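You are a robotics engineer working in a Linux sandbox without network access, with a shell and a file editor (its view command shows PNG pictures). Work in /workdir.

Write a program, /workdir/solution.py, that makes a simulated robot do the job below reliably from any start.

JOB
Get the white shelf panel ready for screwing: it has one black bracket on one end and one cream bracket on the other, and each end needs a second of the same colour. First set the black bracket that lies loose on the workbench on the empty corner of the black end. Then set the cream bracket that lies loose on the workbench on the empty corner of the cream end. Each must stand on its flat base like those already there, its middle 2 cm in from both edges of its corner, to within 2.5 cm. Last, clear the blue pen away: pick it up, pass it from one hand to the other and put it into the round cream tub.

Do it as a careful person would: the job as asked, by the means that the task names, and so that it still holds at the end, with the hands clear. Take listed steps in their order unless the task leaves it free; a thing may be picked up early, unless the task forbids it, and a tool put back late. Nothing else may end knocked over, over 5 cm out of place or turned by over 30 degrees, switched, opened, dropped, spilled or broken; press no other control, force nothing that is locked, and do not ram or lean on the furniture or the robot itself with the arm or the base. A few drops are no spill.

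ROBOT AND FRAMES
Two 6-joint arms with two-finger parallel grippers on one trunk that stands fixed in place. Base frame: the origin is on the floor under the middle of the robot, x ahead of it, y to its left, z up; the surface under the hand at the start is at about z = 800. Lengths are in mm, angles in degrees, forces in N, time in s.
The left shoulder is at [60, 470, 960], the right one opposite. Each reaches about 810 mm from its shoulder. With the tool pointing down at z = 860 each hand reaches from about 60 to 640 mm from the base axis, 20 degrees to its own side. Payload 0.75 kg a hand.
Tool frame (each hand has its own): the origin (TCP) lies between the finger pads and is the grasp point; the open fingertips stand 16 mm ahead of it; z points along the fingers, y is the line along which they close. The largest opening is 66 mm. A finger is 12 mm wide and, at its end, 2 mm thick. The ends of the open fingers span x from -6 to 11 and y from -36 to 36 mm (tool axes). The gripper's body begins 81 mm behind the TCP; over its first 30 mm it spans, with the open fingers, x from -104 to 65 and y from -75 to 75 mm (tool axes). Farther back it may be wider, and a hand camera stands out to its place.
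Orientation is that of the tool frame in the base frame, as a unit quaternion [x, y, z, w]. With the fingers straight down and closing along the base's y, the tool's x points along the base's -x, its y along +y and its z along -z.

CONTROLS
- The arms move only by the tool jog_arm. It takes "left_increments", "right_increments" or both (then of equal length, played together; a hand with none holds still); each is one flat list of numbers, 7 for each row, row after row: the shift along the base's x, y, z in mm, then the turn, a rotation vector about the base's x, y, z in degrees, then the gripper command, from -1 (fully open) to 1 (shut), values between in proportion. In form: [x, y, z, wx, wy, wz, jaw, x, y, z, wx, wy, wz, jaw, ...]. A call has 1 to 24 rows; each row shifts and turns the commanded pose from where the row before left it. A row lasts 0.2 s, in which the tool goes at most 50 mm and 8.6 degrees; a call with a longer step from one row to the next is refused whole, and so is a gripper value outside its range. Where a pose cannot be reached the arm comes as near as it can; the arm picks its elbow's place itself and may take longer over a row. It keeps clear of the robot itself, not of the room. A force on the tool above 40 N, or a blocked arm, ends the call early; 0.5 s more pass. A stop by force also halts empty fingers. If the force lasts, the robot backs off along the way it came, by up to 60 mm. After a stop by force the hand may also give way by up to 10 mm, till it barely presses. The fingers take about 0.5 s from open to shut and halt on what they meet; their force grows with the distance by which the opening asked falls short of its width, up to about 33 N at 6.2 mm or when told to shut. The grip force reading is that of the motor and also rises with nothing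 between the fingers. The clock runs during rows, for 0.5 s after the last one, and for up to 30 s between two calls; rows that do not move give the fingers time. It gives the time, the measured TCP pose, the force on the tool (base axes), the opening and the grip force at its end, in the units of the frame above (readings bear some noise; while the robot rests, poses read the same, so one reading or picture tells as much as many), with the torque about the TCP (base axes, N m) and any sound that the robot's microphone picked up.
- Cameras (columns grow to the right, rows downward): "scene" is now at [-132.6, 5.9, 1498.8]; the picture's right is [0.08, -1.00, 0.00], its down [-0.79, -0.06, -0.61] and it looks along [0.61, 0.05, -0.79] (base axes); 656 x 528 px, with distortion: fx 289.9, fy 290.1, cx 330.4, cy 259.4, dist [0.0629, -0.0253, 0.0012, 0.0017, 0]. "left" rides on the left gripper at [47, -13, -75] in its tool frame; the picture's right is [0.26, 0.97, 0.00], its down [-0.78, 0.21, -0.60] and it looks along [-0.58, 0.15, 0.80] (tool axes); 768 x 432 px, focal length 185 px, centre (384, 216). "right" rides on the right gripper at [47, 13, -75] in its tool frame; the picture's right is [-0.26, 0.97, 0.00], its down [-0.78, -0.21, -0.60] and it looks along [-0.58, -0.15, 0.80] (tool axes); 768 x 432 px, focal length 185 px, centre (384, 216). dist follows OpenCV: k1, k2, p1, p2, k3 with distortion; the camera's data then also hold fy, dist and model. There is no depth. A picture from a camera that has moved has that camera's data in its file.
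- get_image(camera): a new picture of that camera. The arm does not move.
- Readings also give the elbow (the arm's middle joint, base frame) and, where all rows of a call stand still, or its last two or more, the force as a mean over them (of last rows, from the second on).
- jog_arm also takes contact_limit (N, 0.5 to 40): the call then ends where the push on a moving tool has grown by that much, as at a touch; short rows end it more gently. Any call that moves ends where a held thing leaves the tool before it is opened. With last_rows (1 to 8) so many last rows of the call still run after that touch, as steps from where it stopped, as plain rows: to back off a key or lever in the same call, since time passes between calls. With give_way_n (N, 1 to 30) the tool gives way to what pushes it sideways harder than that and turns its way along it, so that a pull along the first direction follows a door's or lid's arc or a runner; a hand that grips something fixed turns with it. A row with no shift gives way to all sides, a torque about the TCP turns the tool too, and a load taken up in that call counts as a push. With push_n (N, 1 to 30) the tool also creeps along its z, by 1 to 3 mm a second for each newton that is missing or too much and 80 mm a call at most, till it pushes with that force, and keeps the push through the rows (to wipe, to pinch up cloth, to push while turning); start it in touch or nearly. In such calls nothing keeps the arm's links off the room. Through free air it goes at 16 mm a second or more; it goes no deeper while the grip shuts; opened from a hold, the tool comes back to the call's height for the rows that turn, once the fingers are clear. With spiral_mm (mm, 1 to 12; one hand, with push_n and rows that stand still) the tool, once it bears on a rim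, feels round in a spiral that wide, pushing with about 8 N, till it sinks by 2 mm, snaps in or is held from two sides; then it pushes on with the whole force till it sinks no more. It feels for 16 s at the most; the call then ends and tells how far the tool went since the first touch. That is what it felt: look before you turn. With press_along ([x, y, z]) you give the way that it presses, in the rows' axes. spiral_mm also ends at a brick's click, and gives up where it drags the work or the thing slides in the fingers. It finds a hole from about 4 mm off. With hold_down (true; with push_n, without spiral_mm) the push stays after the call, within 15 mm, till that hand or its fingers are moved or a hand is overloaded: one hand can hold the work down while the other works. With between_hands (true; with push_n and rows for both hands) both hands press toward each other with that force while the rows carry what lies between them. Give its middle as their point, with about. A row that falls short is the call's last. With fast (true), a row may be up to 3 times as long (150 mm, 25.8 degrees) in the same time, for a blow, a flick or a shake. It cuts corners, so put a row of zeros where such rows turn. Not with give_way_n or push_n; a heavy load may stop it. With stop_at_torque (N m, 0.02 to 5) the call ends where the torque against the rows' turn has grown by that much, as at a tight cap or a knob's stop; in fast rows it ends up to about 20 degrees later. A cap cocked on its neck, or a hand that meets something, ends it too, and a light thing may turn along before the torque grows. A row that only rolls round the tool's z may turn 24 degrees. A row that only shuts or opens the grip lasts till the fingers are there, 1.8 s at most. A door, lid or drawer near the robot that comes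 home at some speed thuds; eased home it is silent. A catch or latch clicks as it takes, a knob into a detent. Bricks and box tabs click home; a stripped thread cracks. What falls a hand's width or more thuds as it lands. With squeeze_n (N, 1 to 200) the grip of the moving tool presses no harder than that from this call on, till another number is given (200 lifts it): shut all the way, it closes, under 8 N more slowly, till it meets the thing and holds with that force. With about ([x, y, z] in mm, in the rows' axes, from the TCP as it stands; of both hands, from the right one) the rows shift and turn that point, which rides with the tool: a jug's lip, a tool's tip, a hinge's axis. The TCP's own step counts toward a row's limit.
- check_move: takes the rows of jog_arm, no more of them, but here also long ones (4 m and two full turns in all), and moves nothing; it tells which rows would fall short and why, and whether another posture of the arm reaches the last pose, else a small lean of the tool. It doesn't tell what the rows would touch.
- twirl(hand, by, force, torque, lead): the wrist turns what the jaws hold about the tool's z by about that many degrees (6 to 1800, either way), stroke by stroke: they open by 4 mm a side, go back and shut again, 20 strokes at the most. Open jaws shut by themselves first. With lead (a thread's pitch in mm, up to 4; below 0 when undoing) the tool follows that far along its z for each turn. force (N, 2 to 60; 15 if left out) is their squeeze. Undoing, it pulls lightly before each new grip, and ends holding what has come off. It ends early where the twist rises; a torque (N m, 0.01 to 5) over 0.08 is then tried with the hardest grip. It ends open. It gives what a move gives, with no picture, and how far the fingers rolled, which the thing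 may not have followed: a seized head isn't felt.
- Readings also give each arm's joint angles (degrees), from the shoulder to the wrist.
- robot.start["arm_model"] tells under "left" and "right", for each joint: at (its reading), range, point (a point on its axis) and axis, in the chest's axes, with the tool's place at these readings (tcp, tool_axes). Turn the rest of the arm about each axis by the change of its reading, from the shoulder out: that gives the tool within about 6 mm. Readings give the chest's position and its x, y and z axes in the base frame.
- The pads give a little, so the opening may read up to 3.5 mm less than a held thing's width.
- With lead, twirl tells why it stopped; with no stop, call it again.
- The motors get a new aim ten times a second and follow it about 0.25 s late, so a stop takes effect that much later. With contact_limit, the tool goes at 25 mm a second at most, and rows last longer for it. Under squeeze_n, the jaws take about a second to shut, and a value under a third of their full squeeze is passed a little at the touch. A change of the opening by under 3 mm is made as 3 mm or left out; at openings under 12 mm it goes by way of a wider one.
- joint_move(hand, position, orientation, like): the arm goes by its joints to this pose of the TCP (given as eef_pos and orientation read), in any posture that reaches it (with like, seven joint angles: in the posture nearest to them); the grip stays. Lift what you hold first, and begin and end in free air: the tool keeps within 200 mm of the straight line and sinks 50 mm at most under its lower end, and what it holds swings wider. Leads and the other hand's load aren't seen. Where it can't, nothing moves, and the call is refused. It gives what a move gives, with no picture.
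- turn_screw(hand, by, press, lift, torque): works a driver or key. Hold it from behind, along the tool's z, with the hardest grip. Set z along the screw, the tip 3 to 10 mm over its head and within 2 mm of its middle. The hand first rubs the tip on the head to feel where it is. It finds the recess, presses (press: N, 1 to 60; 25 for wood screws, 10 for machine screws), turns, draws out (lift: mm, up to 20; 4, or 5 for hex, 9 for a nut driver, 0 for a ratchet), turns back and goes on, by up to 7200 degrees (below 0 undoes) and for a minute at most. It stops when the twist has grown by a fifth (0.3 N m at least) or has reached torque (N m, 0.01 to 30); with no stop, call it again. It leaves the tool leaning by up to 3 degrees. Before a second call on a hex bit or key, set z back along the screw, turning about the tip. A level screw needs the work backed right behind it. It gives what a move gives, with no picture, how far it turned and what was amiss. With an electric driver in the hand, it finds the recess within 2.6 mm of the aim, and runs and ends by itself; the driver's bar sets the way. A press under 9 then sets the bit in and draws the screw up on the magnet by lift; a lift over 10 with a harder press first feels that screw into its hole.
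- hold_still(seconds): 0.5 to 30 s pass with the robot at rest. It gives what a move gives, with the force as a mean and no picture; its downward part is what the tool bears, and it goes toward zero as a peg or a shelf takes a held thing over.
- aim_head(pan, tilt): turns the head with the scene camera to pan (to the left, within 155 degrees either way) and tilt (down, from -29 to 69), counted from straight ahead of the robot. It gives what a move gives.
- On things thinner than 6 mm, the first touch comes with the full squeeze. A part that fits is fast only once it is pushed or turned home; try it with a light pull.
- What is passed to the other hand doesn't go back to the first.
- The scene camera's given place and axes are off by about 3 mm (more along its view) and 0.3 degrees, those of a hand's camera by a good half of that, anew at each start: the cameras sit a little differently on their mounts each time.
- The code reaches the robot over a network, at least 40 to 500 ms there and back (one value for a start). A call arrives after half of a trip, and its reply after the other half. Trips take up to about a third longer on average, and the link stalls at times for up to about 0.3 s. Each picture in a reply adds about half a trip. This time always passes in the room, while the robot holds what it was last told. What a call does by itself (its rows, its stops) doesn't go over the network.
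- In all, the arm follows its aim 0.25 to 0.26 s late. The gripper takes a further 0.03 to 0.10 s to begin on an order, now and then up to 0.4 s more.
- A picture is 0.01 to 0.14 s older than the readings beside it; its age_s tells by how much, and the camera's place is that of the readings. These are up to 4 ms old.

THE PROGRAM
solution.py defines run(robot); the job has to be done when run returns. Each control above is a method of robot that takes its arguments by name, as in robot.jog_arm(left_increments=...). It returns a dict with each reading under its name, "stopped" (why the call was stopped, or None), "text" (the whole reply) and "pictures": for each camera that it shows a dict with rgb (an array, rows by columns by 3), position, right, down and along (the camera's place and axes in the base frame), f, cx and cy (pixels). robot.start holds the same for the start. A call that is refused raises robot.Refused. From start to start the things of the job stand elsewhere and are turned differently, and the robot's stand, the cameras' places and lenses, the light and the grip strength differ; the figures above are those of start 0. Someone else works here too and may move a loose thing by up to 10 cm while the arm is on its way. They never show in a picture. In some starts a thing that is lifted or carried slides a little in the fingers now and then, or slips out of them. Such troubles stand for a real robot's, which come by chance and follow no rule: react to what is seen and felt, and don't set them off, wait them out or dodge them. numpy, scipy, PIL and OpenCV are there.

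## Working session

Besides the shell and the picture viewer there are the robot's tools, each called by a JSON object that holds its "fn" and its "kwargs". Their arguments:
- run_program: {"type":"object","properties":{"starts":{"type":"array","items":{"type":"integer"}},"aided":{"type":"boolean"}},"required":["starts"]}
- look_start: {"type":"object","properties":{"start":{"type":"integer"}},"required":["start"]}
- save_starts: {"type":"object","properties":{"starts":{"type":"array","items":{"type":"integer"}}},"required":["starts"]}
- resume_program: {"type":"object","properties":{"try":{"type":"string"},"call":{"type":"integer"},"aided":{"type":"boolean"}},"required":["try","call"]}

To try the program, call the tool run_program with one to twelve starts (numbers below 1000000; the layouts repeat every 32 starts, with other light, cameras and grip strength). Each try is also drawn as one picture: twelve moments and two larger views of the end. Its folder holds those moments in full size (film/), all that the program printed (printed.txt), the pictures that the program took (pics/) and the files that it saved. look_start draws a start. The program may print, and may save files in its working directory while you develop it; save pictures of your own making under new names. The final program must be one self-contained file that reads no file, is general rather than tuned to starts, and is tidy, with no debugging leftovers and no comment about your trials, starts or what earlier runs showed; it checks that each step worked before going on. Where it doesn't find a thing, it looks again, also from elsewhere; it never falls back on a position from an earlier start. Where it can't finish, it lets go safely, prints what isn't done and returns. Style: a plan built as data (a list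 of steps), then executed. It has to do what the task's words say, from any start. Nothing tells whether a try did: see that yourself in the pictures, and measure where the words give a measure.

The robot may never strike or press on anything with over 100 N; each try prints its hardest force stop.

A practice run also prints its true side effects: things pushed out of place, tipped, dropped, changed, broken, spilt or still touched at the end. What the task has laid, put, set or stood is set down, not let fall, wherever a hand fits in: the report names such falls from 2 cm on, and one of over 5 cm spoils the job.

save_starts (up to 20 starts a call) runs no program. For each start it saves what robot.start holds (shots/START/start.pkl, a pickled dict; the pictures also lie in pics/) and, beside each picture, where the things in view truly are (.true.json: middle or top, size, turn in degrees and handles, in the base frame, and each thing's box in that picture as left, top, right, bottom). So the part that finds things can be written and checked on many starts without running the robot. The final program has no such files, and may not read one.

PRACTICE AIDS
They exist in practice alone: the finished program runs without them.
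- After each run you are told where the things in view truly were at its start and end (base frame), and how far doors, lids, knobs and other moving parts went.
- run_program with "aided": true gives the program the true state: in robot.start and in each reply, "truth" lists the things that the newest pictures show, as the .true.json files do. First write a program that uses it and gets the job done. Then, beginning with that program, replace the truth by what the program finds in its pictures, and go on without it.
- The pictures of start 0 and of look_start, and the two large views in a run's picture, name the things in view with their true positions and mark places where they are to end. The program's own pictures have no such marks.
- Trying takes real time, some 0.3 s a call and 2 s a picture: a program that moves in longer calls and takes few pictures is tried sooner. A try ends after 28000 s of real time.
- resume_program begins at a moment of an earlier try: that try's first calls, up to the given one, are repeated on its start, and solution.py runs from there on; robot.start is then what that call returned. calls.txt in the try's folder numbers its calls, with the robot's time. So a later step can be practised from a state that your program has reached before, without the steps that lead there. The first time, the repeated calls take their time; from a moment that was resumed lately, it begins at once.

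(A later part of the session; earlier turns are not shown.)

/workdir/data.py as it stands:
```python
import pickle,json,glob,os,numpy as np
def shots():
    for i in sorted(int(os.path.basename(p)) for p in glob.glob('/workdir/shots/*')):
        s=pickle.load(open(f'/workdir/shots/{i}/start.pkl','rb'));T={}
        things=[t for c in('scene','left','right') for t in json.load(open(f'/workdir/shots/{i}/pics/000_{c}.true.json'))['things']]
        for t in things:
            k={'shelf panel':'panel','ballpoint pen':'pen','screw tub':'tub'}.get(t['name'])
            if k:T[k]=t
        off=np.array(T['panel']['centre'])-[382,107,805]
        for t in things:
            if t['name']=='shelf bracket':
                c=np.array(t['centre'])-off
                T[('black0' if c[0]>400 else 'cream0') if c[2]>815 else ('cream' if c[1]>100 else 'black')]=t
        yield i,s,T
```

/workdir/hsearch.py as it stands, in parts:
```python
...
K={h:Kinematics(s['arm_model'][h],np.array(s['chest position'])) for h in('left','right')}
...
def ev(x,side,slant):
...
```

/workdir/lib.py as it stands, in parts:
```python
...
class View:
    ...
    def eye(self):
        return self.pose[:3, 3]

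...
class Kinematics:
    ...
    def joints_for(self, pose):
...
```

```bash
cd /workdir && cat > hs2.py <<'E'
from hsearch import *
for z in (950,975,1000):
  for x0 in ([-29,69,30,0],[-20,60,0,0],[-30,60,70,0]):
    def cost(x):
        e,c,vis,low,d,L,R=ev([385,x[4],z,*x[:4]],1,38);return -min(e,25)-min(c,60)+max(0,885-low)+.05*abs(x[4])
    r=minimize(cost,[*x0,0],method='Nelder-Mead',options=dict(initial_simplex=np.array([*x0,0])+np.vstack([np.zeros(5),np.eye(5)*15]),maxfev=700))
    e,c,vis,low,d,L,R=ev([385,r.x[4],z,*r.x[:4]],1,38);print(z,r.x,'ease %.0f clear %.0f low %.0f'%(e,c,low),d.round(2).tolist(),K['left'].joints_for(L).round(),K['right'].joints_for(R).round(),R[:3,3].round())
print(K['left'].upper,K['left'].fore,K['left'].hand)
E
python hs2.py; python - <<'E'
from data import *
for i,s,T in shots():
    if i<3: print({k:(t['centre'],t.get('yaw')) for k,t in T.items() if k in('black0','cream0','panel')})
E
```

```text
950 [-26.1  82.2  38.7 -10.5   0. ] ease -7 clear 41 low 885 [0.49, -0.65, -0.58] [ 43.  29. 108. 127.  51. 175.] [35. 35. 75. 40. 64. 76.] [431. -65. 906.]
950 [-51.8  89.6   0.1   7.7   0. ] ease 23 clear 50 low 882 [-0.23, -0.75, -0.62] [  36.   42.   88.  102.   75. -132.] [ 43.  18. 106.  48.  35. 112.] [364. -74. 903.]
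950 [-42.9  76.4 100.  -29.8  -0. ] ease 27 clear 40 low 890 [0.49, -0.87, -0.08] [ 38.  33.  95.  98.  58. 134.] [ 49.  18.  91.  -9.  41. 116.] [424. -82. 952.]
975 [-40.5  78.6  -2.4   3.8 -12.4] ease 25 clear 51 low 885 [-0.1, -0.64, -0.76] [  40.   31.   94.  100.   57. -122.] [ 38.  18. 109.  70.  37.  82.] [375. -79. 914.]
975 [-42.1  79.2  -5.3   7.9  -0. ] ease 25 clear 51 low 886 [-0.14, -0.65, -0.75] [  38.   30.   96.  100.   59. -120.] [ 39.  19. 107.  68.  38.  88.] [372. -67. 915.]
975 [-49.3  71.5 106.1 -37.5   0. ] ease 25 clear 40 low 922 [0.37, -0.92, -0.09] [ 38.  32.  87.  84.  62. 140.] [ 53.  13.  97. -25.  37. 139.] [412. -86. 976.]
1000 [-38.1  77.9   1.5  -2.3  -0. ] ease 25 clear 51 low 908 [-0.02, -0.64, -0.77] [  39.   25.   97.  100.   54. -124.] [ 39.  17. 106.  66.  37.  84.] [382. -66. 938.]
1000 [-34.3  74.6   4.4  -7.1  -0. ] ease 26 clear 51 low 895 [0.05, -0.6, -0.8] [  41.   23.   99.   99.   47. -124.] [ 38.  19. 105.  73.  39.  73.] [389. -63. 934.]
1000 [-52.8  89.8 122.9 -40.8   0. ] ease 25 clear 40 low 919 [0.25, -0.91, 0.33] [ 36.  37.  87. 100.  75. 113.] [ 64.  19.  80. -44.  70. 143.] [ 399.  -81. 1038.]
305.8661308481212 299.9937499348945 199.8164157420506
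{'panel': ([382.0, 107.0, 805.0], -45.0), 'cream0': ([242.0, 191.0, 819.0], -90.0), 'black0': ([529.0, 21.0, 819.0], -135.0)}
{'panel': ([382.0, 7.0, 805.0], -45.0), 'cream0': ([242.0, 91.0, 819.0], -90.0), 'black0': ([529.0, -79.0, 819.0], -135.0)}
{'panel': ([382.0, -43.0, 805.0], -45.0), 'cream0': ([242.0, 41.0, 819.0], -90.0), 'black0': ([529.0, -129.0, 819.0], -135.0)}
```

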